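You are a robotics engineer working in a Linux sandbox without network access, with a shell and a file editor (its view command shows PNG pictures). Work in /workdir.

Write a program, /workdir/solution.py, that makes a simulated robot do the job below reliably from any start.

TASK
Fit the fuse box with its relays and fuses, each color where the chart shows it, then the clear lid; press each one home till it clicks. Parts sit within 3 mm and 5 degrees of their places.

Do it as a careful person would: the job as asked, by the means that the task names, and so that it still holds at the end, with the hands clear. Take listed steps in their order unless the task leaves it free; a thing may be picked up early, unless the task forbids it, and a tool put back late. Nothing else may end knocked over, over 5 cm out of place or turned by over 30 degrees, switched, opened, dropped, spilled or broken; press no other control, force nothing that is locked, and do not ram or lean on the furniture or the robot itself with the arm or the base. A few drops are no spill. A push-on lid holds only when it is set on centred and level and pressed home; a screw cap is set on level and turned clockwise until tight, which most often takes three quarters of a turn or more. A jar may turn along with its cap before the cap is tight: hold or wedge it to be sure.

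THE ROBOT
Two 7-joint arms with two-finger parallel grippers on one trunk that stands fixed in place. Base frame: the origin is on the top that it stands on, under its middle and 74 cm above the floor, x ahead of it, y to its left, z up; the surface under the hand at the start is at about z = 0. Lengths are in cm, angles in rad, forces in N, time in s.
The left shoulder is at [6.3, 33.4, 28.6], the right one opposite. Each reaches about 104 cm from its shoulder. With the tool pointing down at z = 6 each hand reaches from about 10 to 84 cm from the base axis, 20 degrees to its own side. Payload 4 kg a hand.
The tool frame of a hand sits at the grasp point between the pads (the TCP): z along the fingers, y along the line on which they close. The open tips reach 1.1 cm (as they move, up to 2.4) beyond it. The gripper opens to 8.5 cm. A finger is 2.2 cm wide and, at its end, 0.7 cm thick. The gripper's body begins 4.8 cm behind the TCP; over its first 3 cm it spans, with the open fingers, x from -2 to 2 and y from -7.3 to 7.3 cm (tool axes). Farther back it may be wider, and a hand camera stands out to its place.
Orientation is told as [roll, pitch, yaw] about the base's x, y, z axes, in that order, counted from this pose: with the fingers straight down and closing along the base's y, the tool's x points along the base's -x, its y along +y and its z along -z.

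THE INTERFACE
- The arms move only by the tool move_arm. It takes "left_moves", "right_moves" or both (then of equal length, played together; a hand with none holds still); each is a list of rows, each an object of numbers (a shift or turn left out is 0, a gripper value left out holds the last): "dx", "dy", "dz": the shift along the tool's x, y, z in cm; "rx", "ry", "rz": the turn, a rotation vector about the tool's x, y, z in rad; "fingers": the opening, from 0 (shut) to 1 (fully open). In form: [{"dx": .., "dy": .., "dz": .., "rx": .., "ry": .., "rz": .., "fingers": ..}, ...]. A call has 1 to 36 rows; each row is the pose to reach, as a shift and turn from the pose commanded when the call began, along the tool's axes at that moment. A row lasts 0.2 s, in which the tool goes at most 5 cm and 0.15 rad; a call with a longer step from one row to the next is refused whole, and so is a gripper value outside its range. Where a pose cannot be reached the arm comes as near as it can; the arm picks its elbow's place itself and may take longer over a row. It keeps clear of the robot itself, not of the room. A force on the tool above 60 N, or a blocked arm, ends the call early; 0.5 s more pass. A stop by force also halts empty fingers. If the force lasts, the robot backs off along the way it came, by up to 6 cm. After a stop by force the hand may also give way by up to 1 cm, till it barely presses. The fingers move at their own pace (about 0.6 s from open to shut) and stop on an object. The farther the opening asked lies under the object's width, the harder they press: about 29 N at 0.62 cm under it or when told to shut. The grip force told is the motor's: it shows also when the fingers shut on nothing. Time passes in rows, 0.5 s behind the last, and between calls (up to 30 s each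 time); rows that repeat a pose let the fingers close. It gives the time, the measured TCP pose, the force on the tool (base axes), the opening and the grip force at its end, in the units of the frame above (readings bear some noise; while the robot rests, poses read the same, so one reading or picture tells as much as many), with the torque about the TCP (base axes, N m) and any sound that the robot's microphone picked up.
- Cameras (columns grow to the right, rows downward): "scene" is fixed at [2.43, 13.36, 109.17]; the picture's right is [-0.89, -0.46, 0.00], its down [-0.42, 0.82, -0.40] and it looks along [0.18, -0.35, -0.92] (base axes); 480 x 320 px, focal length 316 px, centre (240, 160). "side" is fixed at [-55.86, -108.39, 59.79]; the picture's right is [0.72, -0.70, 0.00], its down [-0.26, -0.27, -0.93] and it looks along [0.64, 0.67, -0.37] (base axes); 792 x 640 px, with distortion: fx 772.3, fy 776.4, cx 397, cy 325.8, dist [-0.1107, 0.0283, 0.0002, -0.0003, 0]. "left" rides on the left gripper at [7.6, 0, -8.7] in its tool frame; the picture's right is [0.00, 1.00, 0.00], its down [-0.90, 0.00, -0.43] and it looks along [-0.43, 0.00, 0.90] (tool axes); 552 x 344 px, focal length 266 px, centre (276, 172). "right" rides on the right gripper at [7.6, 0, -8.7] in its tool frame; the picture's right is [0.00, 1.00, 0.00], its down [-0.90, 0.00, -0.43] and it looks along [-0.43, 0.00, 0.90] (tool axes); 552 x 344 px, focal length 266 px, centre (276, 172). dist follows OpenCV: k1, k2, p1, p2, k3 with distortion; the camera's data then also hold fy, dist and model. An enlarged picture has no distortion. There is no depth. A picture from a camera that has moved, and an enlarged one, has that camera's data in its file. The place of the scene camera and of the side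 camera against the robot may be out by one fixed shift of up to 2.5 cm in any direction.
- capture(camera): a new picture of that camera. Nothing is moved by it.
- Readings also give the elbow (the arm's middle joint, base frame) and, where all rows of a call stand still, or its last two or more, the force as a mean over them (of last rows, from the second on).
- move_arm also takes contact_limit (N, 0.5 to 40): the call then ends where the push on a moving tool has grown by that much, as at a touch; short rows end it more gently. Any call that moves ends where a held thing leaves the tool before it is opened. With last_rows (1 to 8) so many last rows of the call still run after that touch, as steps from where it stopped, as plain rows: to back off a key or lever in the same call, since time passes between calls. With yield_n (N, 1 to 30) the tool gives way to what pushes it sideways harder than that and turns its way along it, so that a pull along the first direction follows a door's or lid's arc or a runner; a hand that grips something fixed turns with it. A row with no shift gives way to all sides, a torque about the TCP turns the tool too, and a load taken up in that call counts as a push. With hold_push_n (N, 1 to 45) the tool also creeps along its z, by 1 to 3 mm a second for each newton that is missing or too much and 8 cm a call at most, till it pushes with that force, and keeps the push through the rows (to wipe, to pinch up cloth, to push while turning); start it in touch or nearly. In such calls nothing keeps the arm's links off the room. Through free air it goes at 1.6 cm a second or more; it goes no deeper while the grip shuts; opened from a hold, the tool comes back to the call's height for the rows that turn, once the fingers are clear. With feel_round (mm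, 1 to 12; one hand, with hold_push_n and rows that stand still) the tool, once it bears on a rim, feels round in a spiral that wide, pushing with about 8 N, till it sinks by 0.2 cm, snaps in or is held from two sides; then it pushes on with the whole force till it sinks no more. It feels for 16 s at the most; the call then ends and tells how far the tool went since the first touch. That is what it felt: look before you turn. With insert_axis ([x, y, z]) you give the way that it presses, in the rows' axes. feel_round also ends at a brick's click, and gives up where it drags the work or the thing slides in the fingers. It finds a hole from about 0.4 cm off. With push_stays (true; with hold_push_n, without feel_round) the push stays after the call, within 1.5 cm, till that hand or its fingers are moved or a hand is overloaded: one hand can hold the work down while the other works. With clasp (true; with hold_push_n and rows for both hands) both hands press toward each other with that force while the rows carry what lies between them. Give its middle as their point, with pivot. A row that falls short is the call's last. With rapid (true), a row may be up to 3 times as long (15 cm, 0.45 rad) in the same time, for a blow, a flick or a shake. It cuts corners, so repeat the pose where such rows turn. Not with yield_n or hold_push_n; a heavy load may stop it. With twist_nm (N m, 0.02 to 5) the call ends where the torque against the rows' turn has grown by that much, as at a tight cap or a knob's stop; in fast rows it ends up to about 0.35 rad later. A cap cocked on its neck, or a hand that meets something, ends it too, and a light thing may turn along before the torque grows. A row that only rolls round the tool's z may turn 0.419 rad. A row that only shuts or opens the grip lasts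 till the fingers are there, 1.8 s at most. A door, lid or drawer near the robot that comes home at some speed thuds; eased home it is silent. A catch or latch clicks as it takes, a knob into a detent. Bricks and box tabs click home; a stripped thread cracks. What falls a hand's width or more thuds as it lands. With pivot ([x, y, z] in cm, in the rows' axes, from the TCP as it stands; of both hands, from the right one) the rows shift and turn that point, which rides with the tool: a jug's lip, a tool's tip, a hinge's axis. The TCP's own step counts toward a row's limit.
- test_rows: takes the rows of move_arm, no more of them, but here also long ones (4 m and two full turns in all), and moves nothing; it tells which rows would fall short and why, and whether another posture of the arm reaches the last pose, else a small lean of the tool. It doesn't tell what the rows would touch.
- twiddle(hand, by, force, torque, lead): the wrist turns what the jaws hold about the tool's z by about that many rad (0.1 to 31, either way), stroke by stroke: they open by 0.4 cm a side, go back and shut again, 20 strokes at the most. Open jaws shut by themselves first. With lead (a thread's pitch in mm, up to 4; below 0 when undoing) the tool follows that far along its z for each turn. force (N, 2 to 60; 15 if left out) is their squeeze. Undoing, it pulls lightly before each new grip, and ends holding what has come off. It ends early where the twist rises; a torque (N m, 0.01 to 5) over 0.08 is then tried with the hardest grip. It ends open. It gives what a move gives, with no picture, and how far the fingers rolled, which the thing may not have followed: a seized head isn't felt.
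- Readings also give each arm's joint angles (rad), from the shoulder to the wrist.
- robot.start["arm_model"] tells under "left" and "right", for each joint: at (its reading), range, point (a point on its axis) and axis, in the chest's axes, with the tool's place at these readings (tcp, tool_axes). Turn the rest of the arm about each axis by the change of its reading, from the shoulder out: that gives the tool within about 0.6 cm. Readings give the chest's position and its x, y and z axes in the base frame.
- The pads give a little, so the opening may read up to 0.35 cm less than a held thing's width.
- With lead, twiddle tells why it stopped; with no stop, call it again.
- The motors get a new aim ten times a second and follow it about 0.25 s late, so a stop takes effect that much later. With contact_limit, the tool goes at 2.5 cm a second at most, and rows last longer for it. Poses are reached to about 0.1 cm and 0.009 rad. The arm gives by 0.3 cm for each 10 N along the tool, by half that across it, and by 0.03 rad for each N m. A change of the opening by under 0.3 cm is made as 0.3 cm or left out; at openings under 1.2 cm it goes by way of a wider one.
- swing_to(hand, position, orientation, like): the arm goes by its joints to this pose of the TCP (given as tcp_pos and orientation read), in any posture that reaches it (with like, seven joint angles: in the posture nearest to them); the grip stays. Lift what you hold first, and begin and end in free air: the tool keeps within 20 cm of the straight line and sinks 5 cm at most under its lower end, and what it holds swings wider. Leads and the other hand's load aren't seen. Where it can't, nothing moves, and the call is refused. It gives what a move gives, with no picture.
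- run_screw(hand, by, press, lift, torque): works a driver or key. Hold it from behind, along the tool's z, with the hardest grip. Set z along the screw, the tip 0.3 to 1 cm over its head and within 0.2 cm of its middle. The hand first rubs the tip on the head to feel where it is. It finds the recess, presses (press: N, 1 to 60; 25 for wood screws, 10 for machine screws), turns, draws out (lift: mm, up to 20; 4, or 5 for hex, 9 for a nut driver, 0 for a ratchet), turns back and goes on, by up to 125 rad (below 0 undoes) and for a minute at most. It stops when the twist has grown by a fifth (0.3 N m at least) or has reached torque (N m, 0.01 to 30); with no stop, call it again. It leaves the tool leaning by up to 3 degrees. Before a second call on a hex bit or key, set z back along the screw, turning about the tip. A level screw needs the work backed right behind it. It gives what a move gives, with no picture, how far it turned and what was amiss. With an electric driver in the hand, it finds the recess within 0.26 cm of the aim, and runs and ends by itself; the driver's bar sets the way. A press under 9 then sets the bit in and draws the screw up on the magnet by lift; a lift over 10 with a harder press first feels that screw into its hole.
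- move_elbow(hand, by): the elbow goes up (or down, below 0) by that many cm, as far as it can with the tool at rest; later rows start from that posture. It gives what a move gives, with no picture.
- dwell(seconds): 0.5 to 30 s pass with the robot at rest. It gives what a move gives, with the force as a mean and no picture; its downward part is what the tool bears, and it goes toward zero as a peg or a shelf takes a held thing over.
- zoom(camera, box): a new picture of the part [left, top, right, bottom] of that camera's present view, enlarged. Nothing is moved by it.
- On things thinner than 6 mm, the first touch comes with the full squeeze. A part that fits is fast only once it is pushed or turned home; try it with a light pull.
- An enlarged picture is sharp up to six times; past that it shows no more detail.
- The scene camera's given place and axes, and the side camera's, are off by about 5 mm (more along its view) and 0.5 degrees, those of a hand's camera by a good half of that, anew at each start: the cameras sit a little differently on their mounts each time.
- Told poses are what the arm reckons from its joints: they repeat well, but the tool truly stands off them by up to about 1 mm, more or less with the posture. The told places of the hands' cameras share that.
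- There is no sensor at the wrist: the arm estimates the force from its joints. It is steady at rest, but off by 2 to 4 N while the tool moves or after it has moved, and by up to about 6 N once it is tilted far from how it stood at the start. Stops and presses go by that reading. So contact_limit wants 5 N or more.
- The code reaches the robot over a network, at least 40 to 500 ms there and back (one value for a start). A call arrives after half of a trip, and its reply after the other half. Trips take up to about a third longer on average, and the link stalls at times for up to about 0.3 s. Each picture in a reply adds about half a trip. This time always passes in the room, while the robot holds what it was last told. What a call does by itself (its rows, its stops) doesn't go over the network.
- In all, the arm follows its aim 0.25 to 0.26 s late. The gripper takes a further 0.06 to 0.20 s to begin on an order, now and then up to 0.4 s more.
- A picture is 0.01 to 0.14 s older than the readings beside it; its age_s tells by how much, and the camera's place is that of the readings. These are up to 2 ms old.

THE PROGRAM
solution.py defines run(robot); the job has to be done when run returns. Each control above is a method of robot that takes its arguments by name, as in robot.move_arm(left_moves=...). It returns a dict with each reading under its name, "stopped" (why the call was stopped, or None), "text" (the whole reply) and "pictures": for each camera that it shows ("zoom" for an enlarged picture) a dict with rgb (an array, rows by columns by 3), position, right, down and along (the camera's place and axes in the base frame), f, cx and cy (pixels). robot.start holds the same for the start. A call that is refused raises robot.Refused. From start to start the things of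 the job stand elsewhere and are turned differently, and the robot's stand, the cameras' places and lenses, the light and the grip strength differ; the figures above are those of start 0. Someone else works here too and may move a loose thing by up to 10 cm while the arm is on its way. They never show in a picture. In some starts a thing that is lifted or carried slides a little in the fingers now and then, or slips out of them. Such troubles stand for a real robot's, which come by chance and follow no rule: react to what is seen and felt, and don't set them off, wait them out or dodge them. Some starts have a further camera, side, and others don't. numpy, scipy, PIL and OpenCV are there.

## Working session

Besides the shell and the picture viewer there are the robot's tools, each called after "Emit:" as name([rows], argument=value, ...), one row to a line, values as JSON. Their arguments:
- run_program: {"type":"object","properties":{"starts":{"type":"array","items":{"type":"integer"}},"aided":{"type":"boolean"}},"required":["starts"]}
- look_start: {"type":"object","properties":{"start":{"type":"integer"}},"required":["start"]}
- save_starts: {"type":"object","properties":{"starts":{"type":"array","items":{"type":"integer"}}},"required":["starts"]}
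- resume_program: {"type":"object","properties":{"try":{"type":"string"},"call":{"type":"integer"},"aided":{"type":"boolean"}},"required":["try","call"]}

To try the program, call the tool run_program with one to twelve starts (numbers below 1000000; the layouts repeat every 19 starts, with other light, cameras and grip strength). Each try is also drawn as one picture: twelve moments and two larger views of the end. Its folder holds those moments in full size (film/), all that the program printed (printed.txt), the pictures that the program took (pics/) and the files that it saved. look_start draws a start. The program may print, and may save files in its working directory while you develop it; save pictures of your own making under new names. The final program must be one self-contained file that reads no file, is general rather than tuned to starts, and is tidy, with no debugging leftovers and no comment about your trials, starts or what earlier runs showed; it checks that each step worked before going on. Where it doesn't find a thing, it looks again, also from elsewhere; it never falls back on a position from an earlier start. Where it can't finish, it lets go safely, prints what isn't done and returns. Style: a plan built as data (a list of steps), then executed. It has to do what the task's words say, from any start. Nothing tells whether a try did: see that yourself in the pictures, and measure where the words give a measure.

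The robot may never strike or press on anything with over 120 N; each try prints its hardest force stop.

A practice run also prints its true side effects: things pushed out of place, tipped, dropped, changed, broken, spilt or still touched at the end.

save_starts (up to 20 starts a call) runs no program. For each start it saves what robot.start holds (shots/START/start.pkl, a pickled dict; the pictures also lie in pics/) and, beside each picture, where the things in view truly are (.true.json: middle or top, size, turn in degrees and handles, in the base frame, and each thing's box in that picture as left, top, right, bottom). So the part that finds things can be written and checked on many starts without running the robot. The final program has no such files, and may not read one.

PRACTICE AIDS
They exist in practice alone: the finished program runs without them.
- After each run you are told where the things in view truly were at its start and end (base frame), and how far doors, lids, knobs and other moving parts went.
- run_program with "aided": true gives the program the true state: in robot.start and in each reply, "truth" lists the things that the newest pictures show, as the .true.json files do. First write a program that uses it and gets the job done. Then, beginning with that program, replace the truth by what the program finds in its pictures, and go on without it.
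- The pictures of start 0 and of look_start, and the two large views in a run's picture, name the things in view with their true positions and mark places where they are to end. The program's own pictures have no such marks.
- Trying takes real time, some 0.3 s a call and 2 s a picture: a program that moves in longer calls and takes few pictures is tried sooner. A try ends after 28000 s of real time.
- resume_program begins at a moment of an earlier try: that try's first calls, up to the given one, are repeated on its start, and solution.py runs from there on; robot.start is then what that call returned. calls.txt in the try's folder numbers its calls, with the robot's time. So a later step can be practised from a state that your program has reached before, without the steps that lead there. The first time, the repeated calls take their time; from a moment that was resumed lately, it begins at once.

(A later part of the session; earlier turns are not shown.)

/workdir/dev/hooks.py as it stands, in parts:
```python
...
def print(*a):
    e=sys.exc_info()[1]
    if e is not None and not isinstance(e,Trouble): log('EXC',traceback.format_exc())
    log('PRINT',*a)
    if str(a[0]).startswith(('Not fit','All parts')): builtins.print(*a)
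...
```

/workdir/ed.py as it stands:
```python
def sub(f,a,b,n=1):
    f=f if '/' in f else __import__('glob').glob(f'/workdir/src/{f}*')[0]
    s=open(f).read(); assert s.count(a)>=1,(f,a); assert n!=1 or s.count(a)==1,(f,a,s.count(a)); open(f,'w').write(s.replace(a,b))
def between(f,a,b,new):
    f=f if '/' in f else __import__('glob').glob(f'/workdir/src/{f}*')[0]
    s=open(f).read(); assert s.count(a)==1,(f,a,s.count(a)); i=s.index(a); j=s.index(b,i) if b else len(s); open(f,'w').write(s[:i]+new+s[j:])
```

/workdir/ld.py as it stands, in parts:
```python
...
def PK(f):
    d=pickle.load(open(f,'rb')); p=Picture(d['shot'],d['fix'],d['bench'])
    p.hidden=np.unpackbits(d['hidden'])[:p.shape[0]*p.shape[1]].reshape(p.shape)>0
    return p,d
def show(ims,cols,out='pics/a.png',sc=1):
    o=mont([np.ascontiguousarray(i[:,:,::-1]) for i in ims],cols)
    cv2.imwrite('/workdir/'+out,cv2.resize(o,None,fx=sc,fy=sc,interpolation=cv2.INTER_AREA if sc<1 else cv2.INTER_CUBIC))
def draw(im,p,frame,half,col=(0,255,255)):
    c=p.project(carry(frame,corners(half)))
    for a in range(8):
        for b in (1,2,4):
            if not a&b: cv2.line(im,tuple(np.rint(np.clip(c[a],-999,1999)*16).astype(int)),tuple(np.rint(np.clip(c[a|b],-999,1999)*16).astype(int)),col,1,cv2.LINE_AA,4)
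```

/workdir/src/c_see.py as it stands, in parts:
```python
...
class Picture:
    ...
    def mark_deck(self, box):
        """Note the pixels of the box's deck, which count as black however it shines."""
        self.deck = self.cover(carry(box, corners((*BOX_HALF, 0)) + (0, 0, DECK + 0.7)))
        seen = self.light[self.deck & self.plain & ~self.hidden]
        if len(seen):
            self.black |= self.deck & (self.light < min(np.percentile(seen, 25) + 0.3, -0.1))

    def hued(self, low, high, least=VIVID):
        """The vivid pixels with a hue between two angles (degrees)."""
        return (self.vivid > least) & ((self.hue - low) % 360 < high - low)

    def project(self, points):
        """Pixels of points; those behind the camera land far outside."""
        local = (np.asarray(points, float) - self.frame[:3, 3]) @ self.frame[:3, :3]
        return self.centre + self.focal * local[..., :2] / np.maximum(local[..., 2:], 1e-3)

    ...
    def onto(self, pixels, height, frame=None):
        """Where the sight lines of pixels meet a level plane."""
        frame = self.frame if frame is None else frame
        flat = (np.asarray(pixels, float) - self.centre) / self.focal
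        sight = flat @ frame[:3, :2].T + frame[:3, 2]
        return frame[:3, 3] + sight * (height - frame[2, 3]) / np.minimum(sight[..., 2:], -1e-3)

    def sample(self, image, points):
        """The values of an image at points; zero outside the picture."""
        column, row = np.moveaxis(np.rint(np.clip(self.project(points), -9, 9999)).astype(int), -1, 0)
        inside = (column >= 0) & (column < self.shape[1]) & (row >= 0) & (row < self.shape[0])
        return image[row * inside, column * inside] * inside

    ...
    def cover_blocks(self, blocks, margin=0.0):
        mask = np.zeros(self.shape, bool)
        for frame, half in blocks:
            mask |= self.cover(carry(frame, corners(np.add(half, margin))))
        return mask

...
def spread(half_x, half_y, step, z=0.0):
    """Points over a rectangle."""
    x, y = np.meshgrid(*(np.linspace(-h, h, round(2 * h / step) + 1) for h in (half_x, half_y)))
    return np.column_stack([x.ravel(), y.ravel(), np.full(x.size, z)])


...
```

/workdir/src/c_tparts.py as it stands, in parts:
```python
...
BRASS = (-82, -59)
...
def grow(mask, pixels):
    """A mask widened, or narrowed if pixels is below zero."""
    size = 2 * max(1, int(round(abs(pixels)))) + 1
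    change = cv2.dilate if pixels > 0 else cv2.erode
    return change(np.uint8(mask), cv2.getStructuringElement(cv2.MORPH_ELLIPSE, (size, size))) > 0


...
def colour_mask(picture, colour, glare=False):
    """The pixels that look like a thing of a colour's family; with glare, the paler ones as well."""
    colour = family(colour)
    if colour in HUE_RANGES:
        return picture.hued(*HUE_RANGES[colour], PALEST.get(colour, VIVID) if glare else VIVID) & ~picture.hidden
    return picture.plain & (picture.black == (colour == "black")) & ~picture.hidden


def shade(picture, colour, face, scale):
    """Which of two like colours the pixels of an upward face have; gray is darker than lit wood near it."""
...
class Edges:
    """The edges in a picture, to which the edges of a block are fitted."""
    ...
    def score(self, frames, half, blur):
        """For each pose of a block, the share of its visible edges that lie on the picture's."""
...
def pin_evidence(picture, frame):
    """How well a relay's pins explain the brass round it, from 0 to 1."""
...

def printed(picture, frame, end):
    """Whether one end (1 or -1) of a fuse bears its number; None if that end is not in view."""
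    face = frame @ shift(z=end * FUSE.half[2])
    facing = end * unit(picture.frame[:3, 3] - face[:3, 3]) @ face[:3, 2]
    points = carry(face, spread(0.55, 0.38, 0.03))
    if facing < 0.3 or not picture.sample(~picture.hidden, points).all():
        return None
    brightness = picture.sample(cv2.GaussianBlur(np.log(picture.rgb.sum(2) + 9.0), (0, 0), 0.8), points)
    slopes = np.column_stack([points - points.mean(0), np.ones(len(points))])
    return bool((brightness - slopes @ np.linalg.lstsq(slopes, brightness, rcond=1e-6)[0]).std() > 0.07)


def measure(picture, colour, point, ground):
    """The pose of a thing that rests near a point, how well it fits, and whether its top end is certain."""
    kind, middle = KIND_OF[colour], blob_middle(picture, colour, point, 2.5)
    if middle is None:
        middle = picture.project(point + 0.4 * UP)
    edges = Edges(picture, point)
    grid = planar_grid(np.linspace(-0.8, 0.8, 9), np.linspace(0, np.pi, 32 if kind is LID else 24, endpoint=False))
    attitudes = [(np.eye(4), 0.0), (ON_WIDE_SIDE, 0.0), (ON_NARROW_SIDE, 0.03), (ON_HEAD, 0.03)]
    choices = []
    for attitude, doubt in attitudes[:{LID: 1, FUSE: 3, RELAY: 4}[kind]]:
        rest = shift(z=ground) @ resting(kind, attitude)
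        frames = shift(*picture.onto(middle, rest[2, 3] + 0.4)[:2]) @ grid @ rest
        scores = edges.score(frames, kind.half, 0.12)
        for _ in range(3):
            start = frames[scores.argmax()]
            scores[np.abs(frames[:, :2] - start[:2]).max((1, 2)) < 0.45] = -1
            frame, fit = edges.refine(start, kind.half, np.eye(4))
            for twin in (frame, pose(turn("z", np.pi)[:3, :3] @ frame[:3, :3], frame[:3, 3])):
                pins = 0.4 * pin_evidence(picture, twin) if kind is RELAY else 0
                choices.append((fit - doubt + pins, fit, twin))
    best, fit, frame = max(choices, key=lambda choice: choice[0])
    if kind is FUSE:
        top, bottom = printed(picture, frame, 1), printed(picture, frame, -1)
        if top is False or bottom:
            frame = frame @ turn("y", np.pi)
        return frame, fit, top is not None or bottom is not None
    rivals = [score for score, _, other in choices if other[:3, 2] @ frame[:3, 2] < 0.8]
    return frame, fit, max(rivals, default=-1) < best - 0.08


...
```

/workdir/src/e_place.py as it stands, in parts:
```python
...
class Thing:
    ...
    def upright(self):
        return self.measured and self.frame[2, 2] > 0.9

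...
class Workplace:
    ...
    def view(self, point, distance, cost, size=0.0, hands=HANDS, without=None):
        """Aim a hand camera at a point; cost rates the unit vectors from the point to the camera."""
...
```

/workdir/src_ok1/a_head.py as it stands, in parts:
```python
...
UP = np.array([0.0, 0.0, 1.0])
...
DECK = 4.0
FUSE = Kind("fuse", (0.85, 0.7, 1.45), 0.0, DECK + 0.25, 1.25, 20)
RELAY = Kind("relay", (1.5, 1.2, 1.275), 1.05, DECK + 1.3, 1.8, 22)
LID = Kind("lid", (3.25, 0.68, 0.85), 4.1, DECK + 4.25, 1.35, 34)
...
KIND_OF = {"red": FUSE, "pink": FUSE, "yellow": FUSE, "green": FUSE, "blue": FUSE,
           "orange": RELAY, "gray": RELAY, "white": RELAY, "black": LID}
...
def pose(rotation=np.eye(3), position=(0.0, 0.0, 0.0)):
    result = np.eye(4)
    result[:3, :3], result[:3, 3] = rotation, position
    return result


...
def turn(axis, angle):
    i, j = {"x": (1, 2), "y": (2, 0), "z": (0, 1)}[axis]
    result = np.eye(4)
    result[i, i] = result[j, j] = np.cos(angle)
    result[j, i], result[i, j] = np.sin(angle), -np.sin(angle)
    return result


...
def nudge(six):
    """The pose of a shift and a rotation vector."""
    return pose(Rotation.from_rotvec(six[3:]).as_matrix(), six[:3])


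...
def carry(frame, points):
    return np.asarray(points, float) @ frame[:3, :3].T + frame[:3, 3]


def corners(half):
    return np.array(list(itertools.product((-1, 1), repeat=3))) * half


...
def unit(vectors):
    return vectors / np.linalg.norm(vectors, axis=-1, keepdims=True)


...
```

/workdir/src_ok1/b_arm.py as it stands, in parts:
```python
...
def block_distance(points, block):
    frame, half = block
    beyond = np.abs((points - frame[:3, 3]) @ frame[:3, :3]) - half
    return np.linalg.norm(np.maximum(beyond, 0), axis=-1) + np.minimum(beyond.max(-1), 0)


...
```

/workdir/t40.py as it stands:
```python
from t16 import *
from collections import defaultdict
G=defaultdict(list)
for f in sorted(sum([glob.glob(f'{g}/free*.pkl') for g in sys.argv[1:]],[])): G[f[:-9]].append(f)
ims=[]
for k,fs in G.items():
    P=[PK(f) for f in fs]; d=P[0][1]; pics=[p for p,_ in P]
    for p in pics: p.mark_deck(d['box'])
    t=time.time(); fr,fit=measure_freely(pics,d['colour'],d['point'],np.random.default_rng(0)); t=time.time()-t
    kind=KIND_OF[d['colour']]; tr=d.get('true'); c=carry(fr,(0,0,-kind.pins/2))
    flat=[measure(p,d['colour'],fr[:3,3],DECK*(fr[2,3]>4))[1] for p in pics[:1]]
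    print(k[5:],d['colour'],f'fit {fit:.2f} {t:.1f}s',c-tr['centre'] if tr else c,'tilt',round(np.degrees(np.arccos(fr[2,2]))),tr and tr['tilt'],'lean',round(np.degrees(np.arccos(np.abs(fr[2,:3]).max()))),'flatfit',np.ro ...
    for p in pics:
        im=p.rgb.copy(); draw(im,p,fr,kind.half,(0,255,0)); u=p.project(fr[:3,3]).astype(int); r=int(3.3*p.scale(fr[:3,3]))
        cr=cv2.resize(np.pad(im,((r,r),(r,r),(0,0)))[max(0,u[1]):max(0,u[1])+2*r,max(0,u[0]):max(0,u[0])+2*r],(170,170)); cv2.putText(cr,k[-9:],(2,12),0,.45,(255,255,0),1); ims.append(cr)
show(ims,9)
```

View /workdir/pics/a.png

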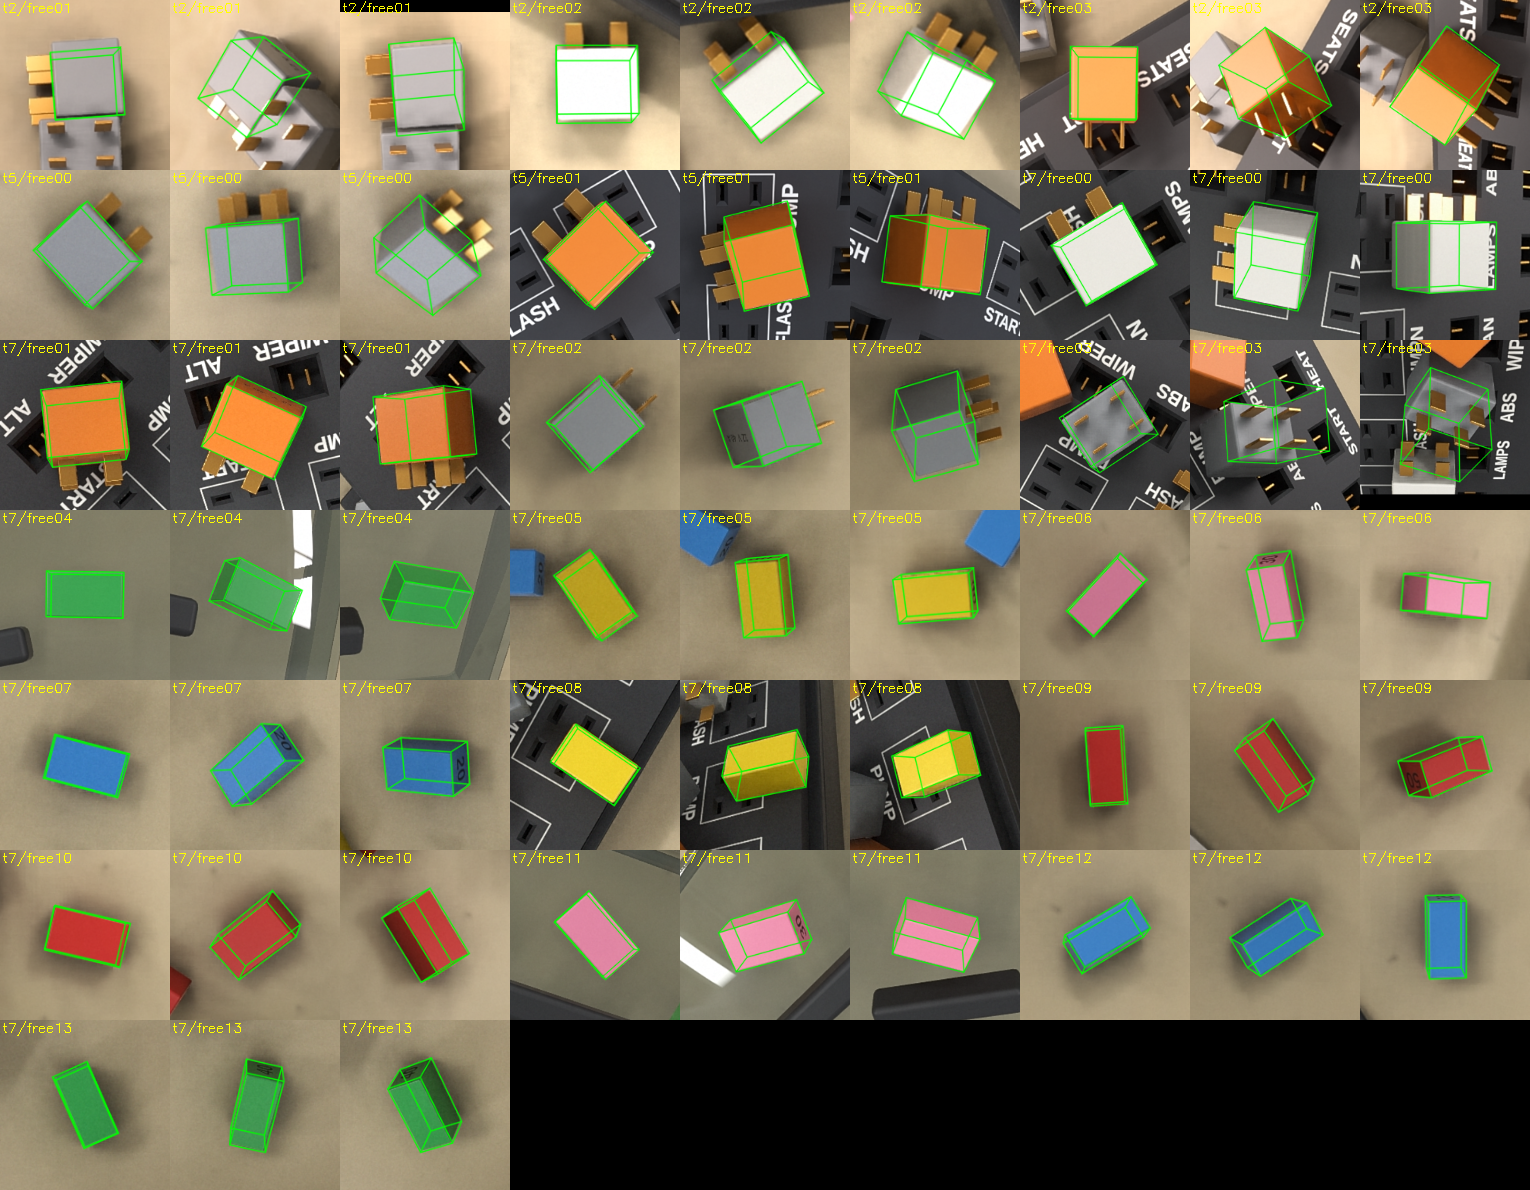

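```bash
cd /workdir && cat > e3.py <<'E'
from ed import *
between('c_tparts','# A blob:','class Edges','''# A blob: its colour, where it lies and points, whether it is seen well enough to go by, and on plain wood.
Sighting = namedtuple("Sighting", "colour point yaw sound alone")
# For the blob of each kind: its least area, and the least and greatest half width.
BLOB_SIZES = {FUSE: (1.2, 0.35, 1.6), RELAY: (3.5, 0.8, 2.3), LID: (4.5, 0.45, 1.2)}


def sightings(picture, colour, covered, raised):
    """The blobs with the colour and size of a part or the lid's handle.

    covered marks the pixels to pass over, raised those where a thing would lie as high as the deck.
    """
    border = grow(np.pad(np.zeros(picture.shape), 1, constant_values=1), 2)[1:-1, 1:-1]
    found, cut = [], border | grow(picture.hidden | covered, 2)
    mask = grow(grow(colour_mask(picture, colour) & ~covered, -1), 1)
    depth = cv2.distanceTransform(np.uint8(mask), cv2.DIST_L2, 5)
    count, labels, stats, middles = cv2.connectedComponentsWithStats(np.uint8(mask))
    kind = KIND_OF[colour]
    least, thinnest, thickest = BLOB_SIZES[kind]
    for i in range(1, count):
        high = raised[int(middles[i, 1]), int(middles[i, 0])]
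        height = DECK * high + (kind.pins + 1.4 if kind is LID else 1.2 * kind.half[1])
        place = picture.onto(middles[i], height)
        scale = picture.scale(place)
        if not least < stats[i, cv2.CC_STAT_AREA] / scale ** 2 < 22 or np.linalg.norm(place) > 115:
            continue
        blob = labels == i
        thickness = depth[blob].max() / scale
        if not thinnest < thickness < thickest or (high and scale < 5):
            continue
        whole, inside = not cut[blob].any(), not border[blob].any()
        blob &= grow(depth > 0.6 * thickness * scale, 0.8 * thickness * scale)
        around = grow(blob, 1.4 * scale) & ~grow(blob, 0.8 * scale)
        points = picture.onto(np.argwhere(blob)[:, ::-1], height)
        sizes, axes = np.linalg.eigh(np.cov(points[:, :2].T))
        length, woody = np.sqrt(12 * sizes[1]), (picture.off_wood[around] < 0.16).mean()
        if kind is LID:
            fits = sound = 5.4 < length < 7.8 and not cut[blob].any() and woody > 0.7
        else:
            fits = length < 5.5 and mask[around].mean() < 0.25 and (high or woody > 0.3)
            sound = whole or (inside and (high or colour != "gray"))
        if fits:
            yaw = np.arctan2(axes[1, 1], axes[0, 1])
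            found.append(Sighting(shade(picture, colour, blob, scale), points.mean(0), yaw, sound, whole and woody > 0.85))
    return found


''')
between('c_tparts','def measure_freely',None,'''def lowest(kind, frame):
    """The height of the lowest point of a thing."""
    return carry(frame, np.vstack([corners(kind.half), corners(kind.half) * 0.6 - (0, 0, 0.4 * kind.half[2] + kind.pins)]))[:, 2].min()


def measure_freely(pictures, colour, point, taken, rng):
    """The pose of a thing that lies anyhow over a point, from pictures of several sides, and how well it fits.

    taken lists the blocks where it cannot be.  A level pose is preferred to a leaning one.
    """
    kind, half = KIND_OF[colour], np.array(KIND_OF[colour].half)
    masks = [cv2.GaussianBlur(colour_mask(picture, colour, True) + 0.5 * picture.hidden, (0, 0), 0.1 * picture.scale(point))
             for picture in pictures]
    views = [Edges(picture, point) for picture in pictures]

    def filled(points):
        gaps = np.min([block_distance(points.mean(1), block) for block in taken], 0)
        return np.mean([picture.sample(mask, points).mean(1) for picture, mask in zip(pictures, masks)], 0) - (gaps < 0.3)

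    def rate(frames, blur):
        fits = np.mean([view.score(frames, half, blur) for view in views], 0)
        return fits + 0.5 * filled(corners(0.75 * half) @ frames[:, :3, :3].transpose(0, 2, 1) + frames[:, None, :3, 3]), fits

    places = np.vstack([spread(3, 3, 0.25, z) for z in np.arange(0.5, 8 + kind.pins, 0.25)]) + point * (1, 1, 0)
    votes = filled(places[:, None] + unit(Edges.MIDDLES) * half.mean()) - 0.02 * np.linalg.norm((places - point)[:, :2], axis=1)
    frames = np.array([pose(rotation, places[votes.argmax()])
                       for rotation in Rotation.from_quat(rng.normal(size=(150, 4))).as_matrix()])
    for step in (0.25, 0.2, 0.15, 0.12, 0.09, 0.06, 0.04, 0.02):
        moves = np.array([np.eye(4)] + [nudge(six) for six in rng.normal(0, 0.55 * step, (2500 // len(frames), 6))])
        tries = frames[:, None] @ moves
        scores = rate(tries.reshape(-1, 4, 4), 0.6 * step + 0.01)[0].reshape(len(frames), -1)
        best = np.argsort(-scores.max(1))[:int(0.6 * len(frames)) + 1]
        frames = tries[best, scores[best].argmax(1)]
    twins = [frames[0] @ turn("x", quarter * np.pi / 2) for quarter in range(0, 4, 1 if kind is RELAY else 2)]
    free = max(twins, key=lambda twin: sum(pin_evidence(p, twin) for p in pictures) if kind is RELAY else twin[2, 2])
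    frames = np.array([free] + [measure(picture, colour, free[:3, 3] if near else point, ground)[0]
                                for ground, near, picture in zip((0, DECK, lowest(kind, free)), (0, 0, 1), pictures[:1] * 3)])
    scores, fits = rate(frames, 0.05)
    best = (scores - (0.07, 0, 0, 0.03)).argmax()
    return frames[best], fits[best], scores
E
python3 e3.py; sed -i "s/fr,fit=measure_freely(pics,d\['colour'\],d\['point'\],/fr,fit,sc=measure_freely(pics,d['colour'],d['point'],d.get('taken',[(d['box']@shift(z=2),(10.6,7.6,2))]),/; s/'flatfit',np.round(flat,2)/sc/; /flat=\[/d" t40.py; python3 t40.py runs/021_*
```

```text
  File "/workdir/e3.py", line 49
    between('c_tparts','def measure_freely',None,'''def lowest(kind, frame):
                                                 ^
SyntaxError: unterminated triple-quoted string literal (detected at line 88)
Traceback (most recent call last):
  File "/workdir/t40.py", line 9, in <module>
    t=time.time(); fr,fit,sc=measure_freely(pics,d['colour'],d['point'],d.get('taken',[(d['box']@shift(z=2),(10.6,7.6,2))]),np.random.default_rng(0)); t=time.time()-t
                             ~~~~~~~~~~~~~~^^^^^^^^^^^^^^^^^^^^^^^^^^^^^^^^^^^^^^^^^^^^^^^^^^^^^^^^^^^^^^^^^^^^^^^^^^^^^^^^^^^^^^^^^^^^^^^^^^^^^^^^^^
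TypeError: measure_freely() takes 4 positional arguments but 5 were given
```

```bash
cd /workdir && echo "''')" >> e3.py && python3 e3.py && python3 t40.py runs/021_*
```

```text
021_start2/free01 gray fit 0.72 2.2s [ 0.019 -0.059  0.   ] tilt 180 180 lean 0 [0.942 0.978 0.353 0.901] ['gray', 'gray', 'gray']
021_start2/free02 white fit 0.74 2.2s [-0.017 -0.017  0.051] tilt 85 90 lean 5 [1.194 1.097 0.405 1.109] ['white', 'white', 'white']
021_start2/free03 orange fit 0.88 2.0s [ 0.048 -0.096  0.   ] tilt 90 90 lean 0 [1.319 0.06  1.335 1.271] ['orange', None, 'orange']
021_start5/free00 gray fit 0.71 2.0s [ 0.079 -0.013  0.   ] tilt 90 90 lean 0 [1.095 1.157 0.386 1.122] ['gray', 'gray', 'gray']
021_start5/free01 orange fit 0.84 1.9s [ 0.036 -0.074  0.   ] tilt 90 90 lean 0 [1.172 0.056 1.34  1.343] ['orange', 'orange', 'orange']
021_start7/free00 white fit 0.61 2.0s [-0.106 -0.025  0.164] tilt 89 90 lean 7 [ 1.114 -0.018  1.004  0.985] ['white', 'white', 'gray']
021_start7/free01 orange fit 0.80 2.1s [ 0.019 -0.056  0.051] tilt 89 90 lean 1 [ 1.304 -0.019  1.127  1.211] ['orange', 'orange', 'orange']
021_start7/free02 gray fit 0.81 2.0s [-0.007 -0.032  0.   ] tilt 90 90 lean 0 [0.975 1.208 0.223 0.996] ['gray', 'gray', 'gray']
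021_start7/free03 gray fit 0.20 1.6s [ 0.119 -0.067  0.   ] tilt 0 180 lean 0 [ 0.465 -0.181  0.469  0.482] ['gray', None, None]
021_start7/free04 green fit 0.99 1.3s [ 0.075 -0.013 -0.028] tilt 90 90 lean 0 [1.482 0.454 1.152 1.47 ] ['green', 'green', 'green']
021_start7/free05 yellow fit 0.98 1.3s [ 0.041 -0.045 -0.059] tilt 88 90 lean 4 [1.47  1.301 0.321 1.322] ['yellow', 'yellow', 'yellow']
021_start7/free06 pink fit 0.97 1.7s [ 0.014 -0.06   0.003] tilt 89 90 lean 1 [1.462 0.943 0.369 0.945] ['pink', 'pink', 'pink']
021_start7/free07 blue fit 1.02 1.6s [ 0.058 -0.     0.   ] tilt 90 90 lean 0 [1.517 1.514 0.483 1.512] ['blue', 'blue', 'blue']
021_start7/free08 yellow fit 0.76 1.6s [ 0.13  -0.038  0.05 ] tilt 89 90 lean 3 [ 1.256 -0.122  1.165  1.18 ] ['yellow', 'yellow', 'yellow']
021_start7/free09 red fit 0.93 1.3s [ 0.044  0.002 -0.05 ] tilt 90 90 lean 0 [1.434 1.407 0.393 1.4  ] ['red', 'red', 'red']
021_start7/free10 red fit 0.94 1.1s [-0.032 -0.05   0.   ] tilt 90 90 lean 0 [1.448 1.436 0.439 1.414] ['red', 'red', 'red']
021_start7/free11 pink fit 0.89 1.5s [ 0.014 -0.024 -0.005] tilt 90 90 lean 0 [1.421 0.402 1.124 1.388] ['pink', 'pink', 'pink']
021_start7/free12 blue fit 1.00 1.5s [-0.02  -0.006 -0.05 ] tilt 90 90 lean 0 [1.485 1.48  0.309 1.433] ['blue', 'blue', 'blue']
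021_start7/free13 green fit 0.90 1.6s [ 0.034 -0.054 -0.05 ] tilt 90 90 lean 0 [1.417 1.363 0.316 1.325] ['green', 'green', 'green']
```

```bash
cd /workdir && cat > t41.py <<'E'
from t16 import *
ims=[]
for k in sys.argv[1:]:
  for f in sorted(glob.glob(f'runs/{k}_*.pkl')):
    p,d=PK(f); p.mark_deck(d['box']); c=d['colour']; pt=np.array(d['true']['centre']); g=DECK*(pt[2]>4)
    fr,fit,cert=measure(p,c,pt,g); print(f,fr[:3,3]-pt,fr[2,:3],fit,cert)
    im=p.rgb.copy(); draw(im,p,fr,KIND_OF[c].half,(0,255,0)); m=p.rgb//2; m[colour_mask(p,c,True)]+=np.array([0,100,0],np.uint8); m[p.hued(*BRASS)]=(255,0,0)
    u=p.project(pt).astype(int); r=int(3.3*p.scale(pt))
    for x in (im,m): ims.append(cv2.resize(np.pad(x,((r,r),(r,r),(0,0)))[u[1]:u[1]+2*r,u[0]:u[0]+2*r],(250,250)))
show(ims,6)
E
python3 t41.py 021_start7/free03 021_start7/free06 021_start7/free00
```

```text
runs/021_start7/free03_0189.pkl [ 0.119 -0.067  0.525] [0. 0. 1.] 0.4177599501158864 True
runs/021_start7/free03_0192.pkl [-0.085 -0.058 -0.525] [ 0.  0. -1.] 0.4573680968061635 True
runs/021_start7/free03_0195.pkl [-0.04  -0.057 -0.525] [ 0.  0. -1.] 0.4001472010706157 True
runs/021_start7/free06_0272.pkl [0.602 0.16  0.55 ] [-0.  0. -1.] 0.7948027803776745 True
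runs/021_start7/free06_0275.pkl [ 0.021 -0.083 -0.05 ] [1. 0. 0.] 0.8728911262230364 False
runs/021_start7/free06_0278.pkl [-0.008 -0.08  -0.05 ] [-1.  0.  0.] 0.8186499606126485 True
runs/021_start7/free00_0103.pkl [0.057 0.564 0.   ] [0. 1. 0.] 0.40852830791029227 True
runs/021_start7/free00_0106.pkl [-0.003  0.482  0.   ] [0. 1. 0.] 0.654661692677848 True
runs/021_start7/free00_0109.pkl [1.013 0.436 1.125] [0. 0. 1.] 0.5275511539818222 True
```

View /workdir/pics/a.png

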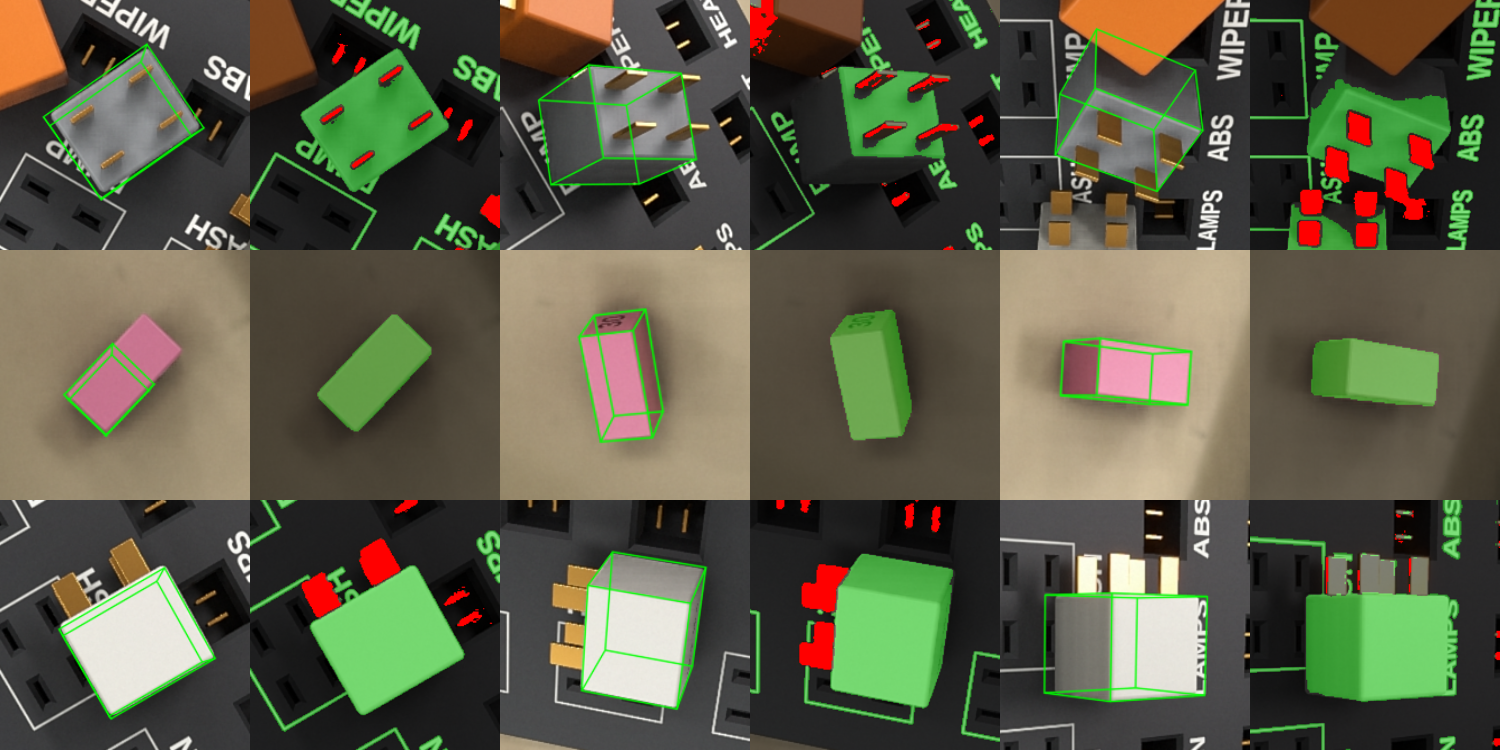

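```bash
cd /workdir && cat > e4.py <<'E'
from ed import *
sub('c_tparts','''def printed(picture''','''def evidence(picture, colour, frame):
    """What speaks for a pose besides its edges: a relay's pins, or that a fuse's colour ends with it."""
    kind = KIND_OF[colour]
    if kind is FUSE:
        inner, outer = (picture.cover_blocks([(frame, kind.half)], margin) for margin in (0.12, 0.35))
        return -0.6 * (colour_mask(picture, colour) & outer & ~inner).sum() / max((outer & ~inner).sum(), 1)
    return 0.4 * pin_evidence(picture, frame) if kind is RELAY else 0.0


def printed(picture''')
sub('c_tparts','''                pins = 0.4 * pin_evidence(picture, twin) if kind is RELAY else 0
                choices.append((fit - doubt + pins, fit, twin))''','''                choices.append((fit - doubt + evidence(picture, colour, twin), fit, twin))''')
between('c_tparts','def lowest',None,'''def levelled(frame):
    """The nearest pose in which one of the axes is upright."""
    up = np.abs(frame[2, :3]).argmax()
    lean = np.cross(frame[:3, up] * np.sign(frame[2, up]), UP)
    return pose(Rotation.from_rotvec(lean / np.sinc(np.arcsin(np.linalg.norm(lean)) / np.pi)).as_matrix() @ frame[:3, :3],
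                frame[:3, 3])


def measure_freely(pictures, colour, point, taken, rng):
    """The pose of a thing that lies anyhow over a point, from pictures of several sides, and how well it fits.

    taken lists the blocks where it cannot be.  A level pose is preferred to a leaning one.
    """
    kind, half = KIND_OF[colour], np.array(KIND_OF[colour].half)
    views = [Edges(picture, point) for picture in pictures]
    masks = [cv2.GaussianBlur(colour_mask(view.picture, colour, True) + 0.5 * view.picture.hidden, (0, 0), 0.1 * view.scale)
             for view in views]

    def filled(points):
        gaps = np.min([block_distance(points.mean(1), block) for block in taken], 0)
        return np.mean([picture.sample(mask, points).mean(1) for picture, mask in zip(pictures, masks)], 0) - (gaps < 0.1)

    def rate(frames, blur):
        fits = np.mean([view.score(frames, half, blur) for view in views], 0)
        return fits + 0.5 * filled(corners(0.75 * half) @ frames[:, :3, :3].transpose(0, 2, 1) + frames[:, None, :3, 3]), fits

    places = np.vstack([spread(3, 3, 0.25, z) for z in np.arange(0.5, 8 + kind.pins, 0.25)]) + point * (1, 1, 0)
    votes = filled(places[:, None] + unit(Edges.MIDDLES) * half.mean()) - 0.02 * np.linalg.norm((places - point)[:, :2], axis=1)
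    frames = np.array([pose(rotation, places[votes.argmax()])
                       for rotation in Rotation.from_quat(rng.normal(size=(150, 4))).as_matrix()])
    for step in (0.25, 0.2, 0.15, 0.12, 0.09, 0.06, 0.04, 0.02):
        moves = np.array([np.eye(4)] + [nudge(six) for six in rng.normal(0, 0.55 * step, (2500 // len(frames), 6))])
        tries = frames[:, None] @ moves
        scores = rate(tries.reshape(-1, 4, 4), 0.6 * step + 0.01)[0].reshape(len(frames), -1)
        best = np.argsort(-scores.max(1))[:int(0.6 * len(frames)) + 1]
        frames = tries[best, scores[best].argmax(1)]
    free = [frames[0] @ turn("x", quarter * np.pi / 2) for quarter in range(0, 4, 1 if kind is RELAY else 2)]
    choices = [(frame, 0.12) for frame in free] + [(levelled(frame), 0.05) for frame in free]
    choices += [(measure(picture, colour, point * (1, 1, 0) + (ground + 1) * UP, ground)[0], 0.0)
                for picture in pictures for ground in (0, DECK)]
    scores, fits = rate(np.array([frame for frame, _ in choices]), 0.05)
    scores += [np.mean([evidence(picture, colour, frame) for picture in pictures]) - doubt for frame, doubt in choices]
    return choices[scores.argmax()][0], fits[scores.argmax()]
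''')
sub('./t40.py','fr,fit,sc=','fr,fit='); sub('./t40.py',',sc,',',')
E
python3 e4.py; python3 t40.py runs/021_*
```

```text
021_start2/free01 gray fit 0.72 3.8s [ 0.027 -0.059  0.   ] tilt 180 180 lean 0 ['gray', 'gray', 'gray']
021_start2/free02 white fit 0.72 4.0s [-0.06  -0.029  0.   ] tilt 90 90 lean 0 ['white', 'white', 'white']
021_start2/free03 orange fit 0.88 3.8s [ 0.048 -0.096  0.   ] tilt 90 90 lean 0 ['orange', None, 'orange']
021_start5/free00 gray fit 0.79 3.9s [0.149 0.021 0.   ] tilt 90 90 lean 0 ['gray', 'gray', 'gray']
021_start5/free01 orange fit 0.83 3.8s [ 0.02  -0.075  0.   ] tilt 90 90 lean 0 ['orange', 'orange', 'orange']
021_start7/free00 white fit 0.62 3.2s [-0.002 -0.043  0.   ] tilt 90 90 lean 0 ['white', 'white', 'gray']
021_start7/free01 orange fit 0.78 3.0s [ 0.007 -0.091  0.   ] tilt 90 90 lean 0 ['orange', 'orange', 'orange']
021_start7/free02 gray fit 0.83 3.6s [-0.04  -0.048  0.   ] tilt 90 90 lean 0 ['gray', 'gray', 'gray']
021_start7/free03 gray fit 0.48 3.0s [-0.04  -0.051  0.   ] tilt 180 180 lean 0 ['gray', 'gray', 'gray']/workdir/t40.py:11: RuntimeWarning: invalid value encountered in arccos
  print(k[5:],d['colour'],f'fit {fit:.2f} {t:.1f}s',c-tr['centre'] if tr else c,'tilt',round(np.degrees(np.arccos(fr[2,2]))),tr and tr['tilt'],'lean',round(np.degrees(np.arccos(np.abs(fr[2,:3]).max()))),[face_colour(p,d['colour'],fr) for p in pics])
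Traceback (most recent call last):
  File "/workdir/t40.py", line 11, in <module>
    print(k[5:],d['colour'],f'fit {fit:.2f} {t:.1f}s',c-tr['centre'] if tr else c,'tilt',round(np.degrees(np.arccos(fr[2,2]))),tr and tr['tilt'],'lean',round(np.degrees(np.arccos(np.abs(fr[2,:3]).max()))),[face_colour(p,d['colour'],fr) for p in pics])
                                                                                                                                                        ~~~~~^^^^^^^^^^^^^^^^^^^^^^^^^^^^^^^^^^^^^^^^^^^^^^^
ValueError: cannot convert float NaN to integer
```

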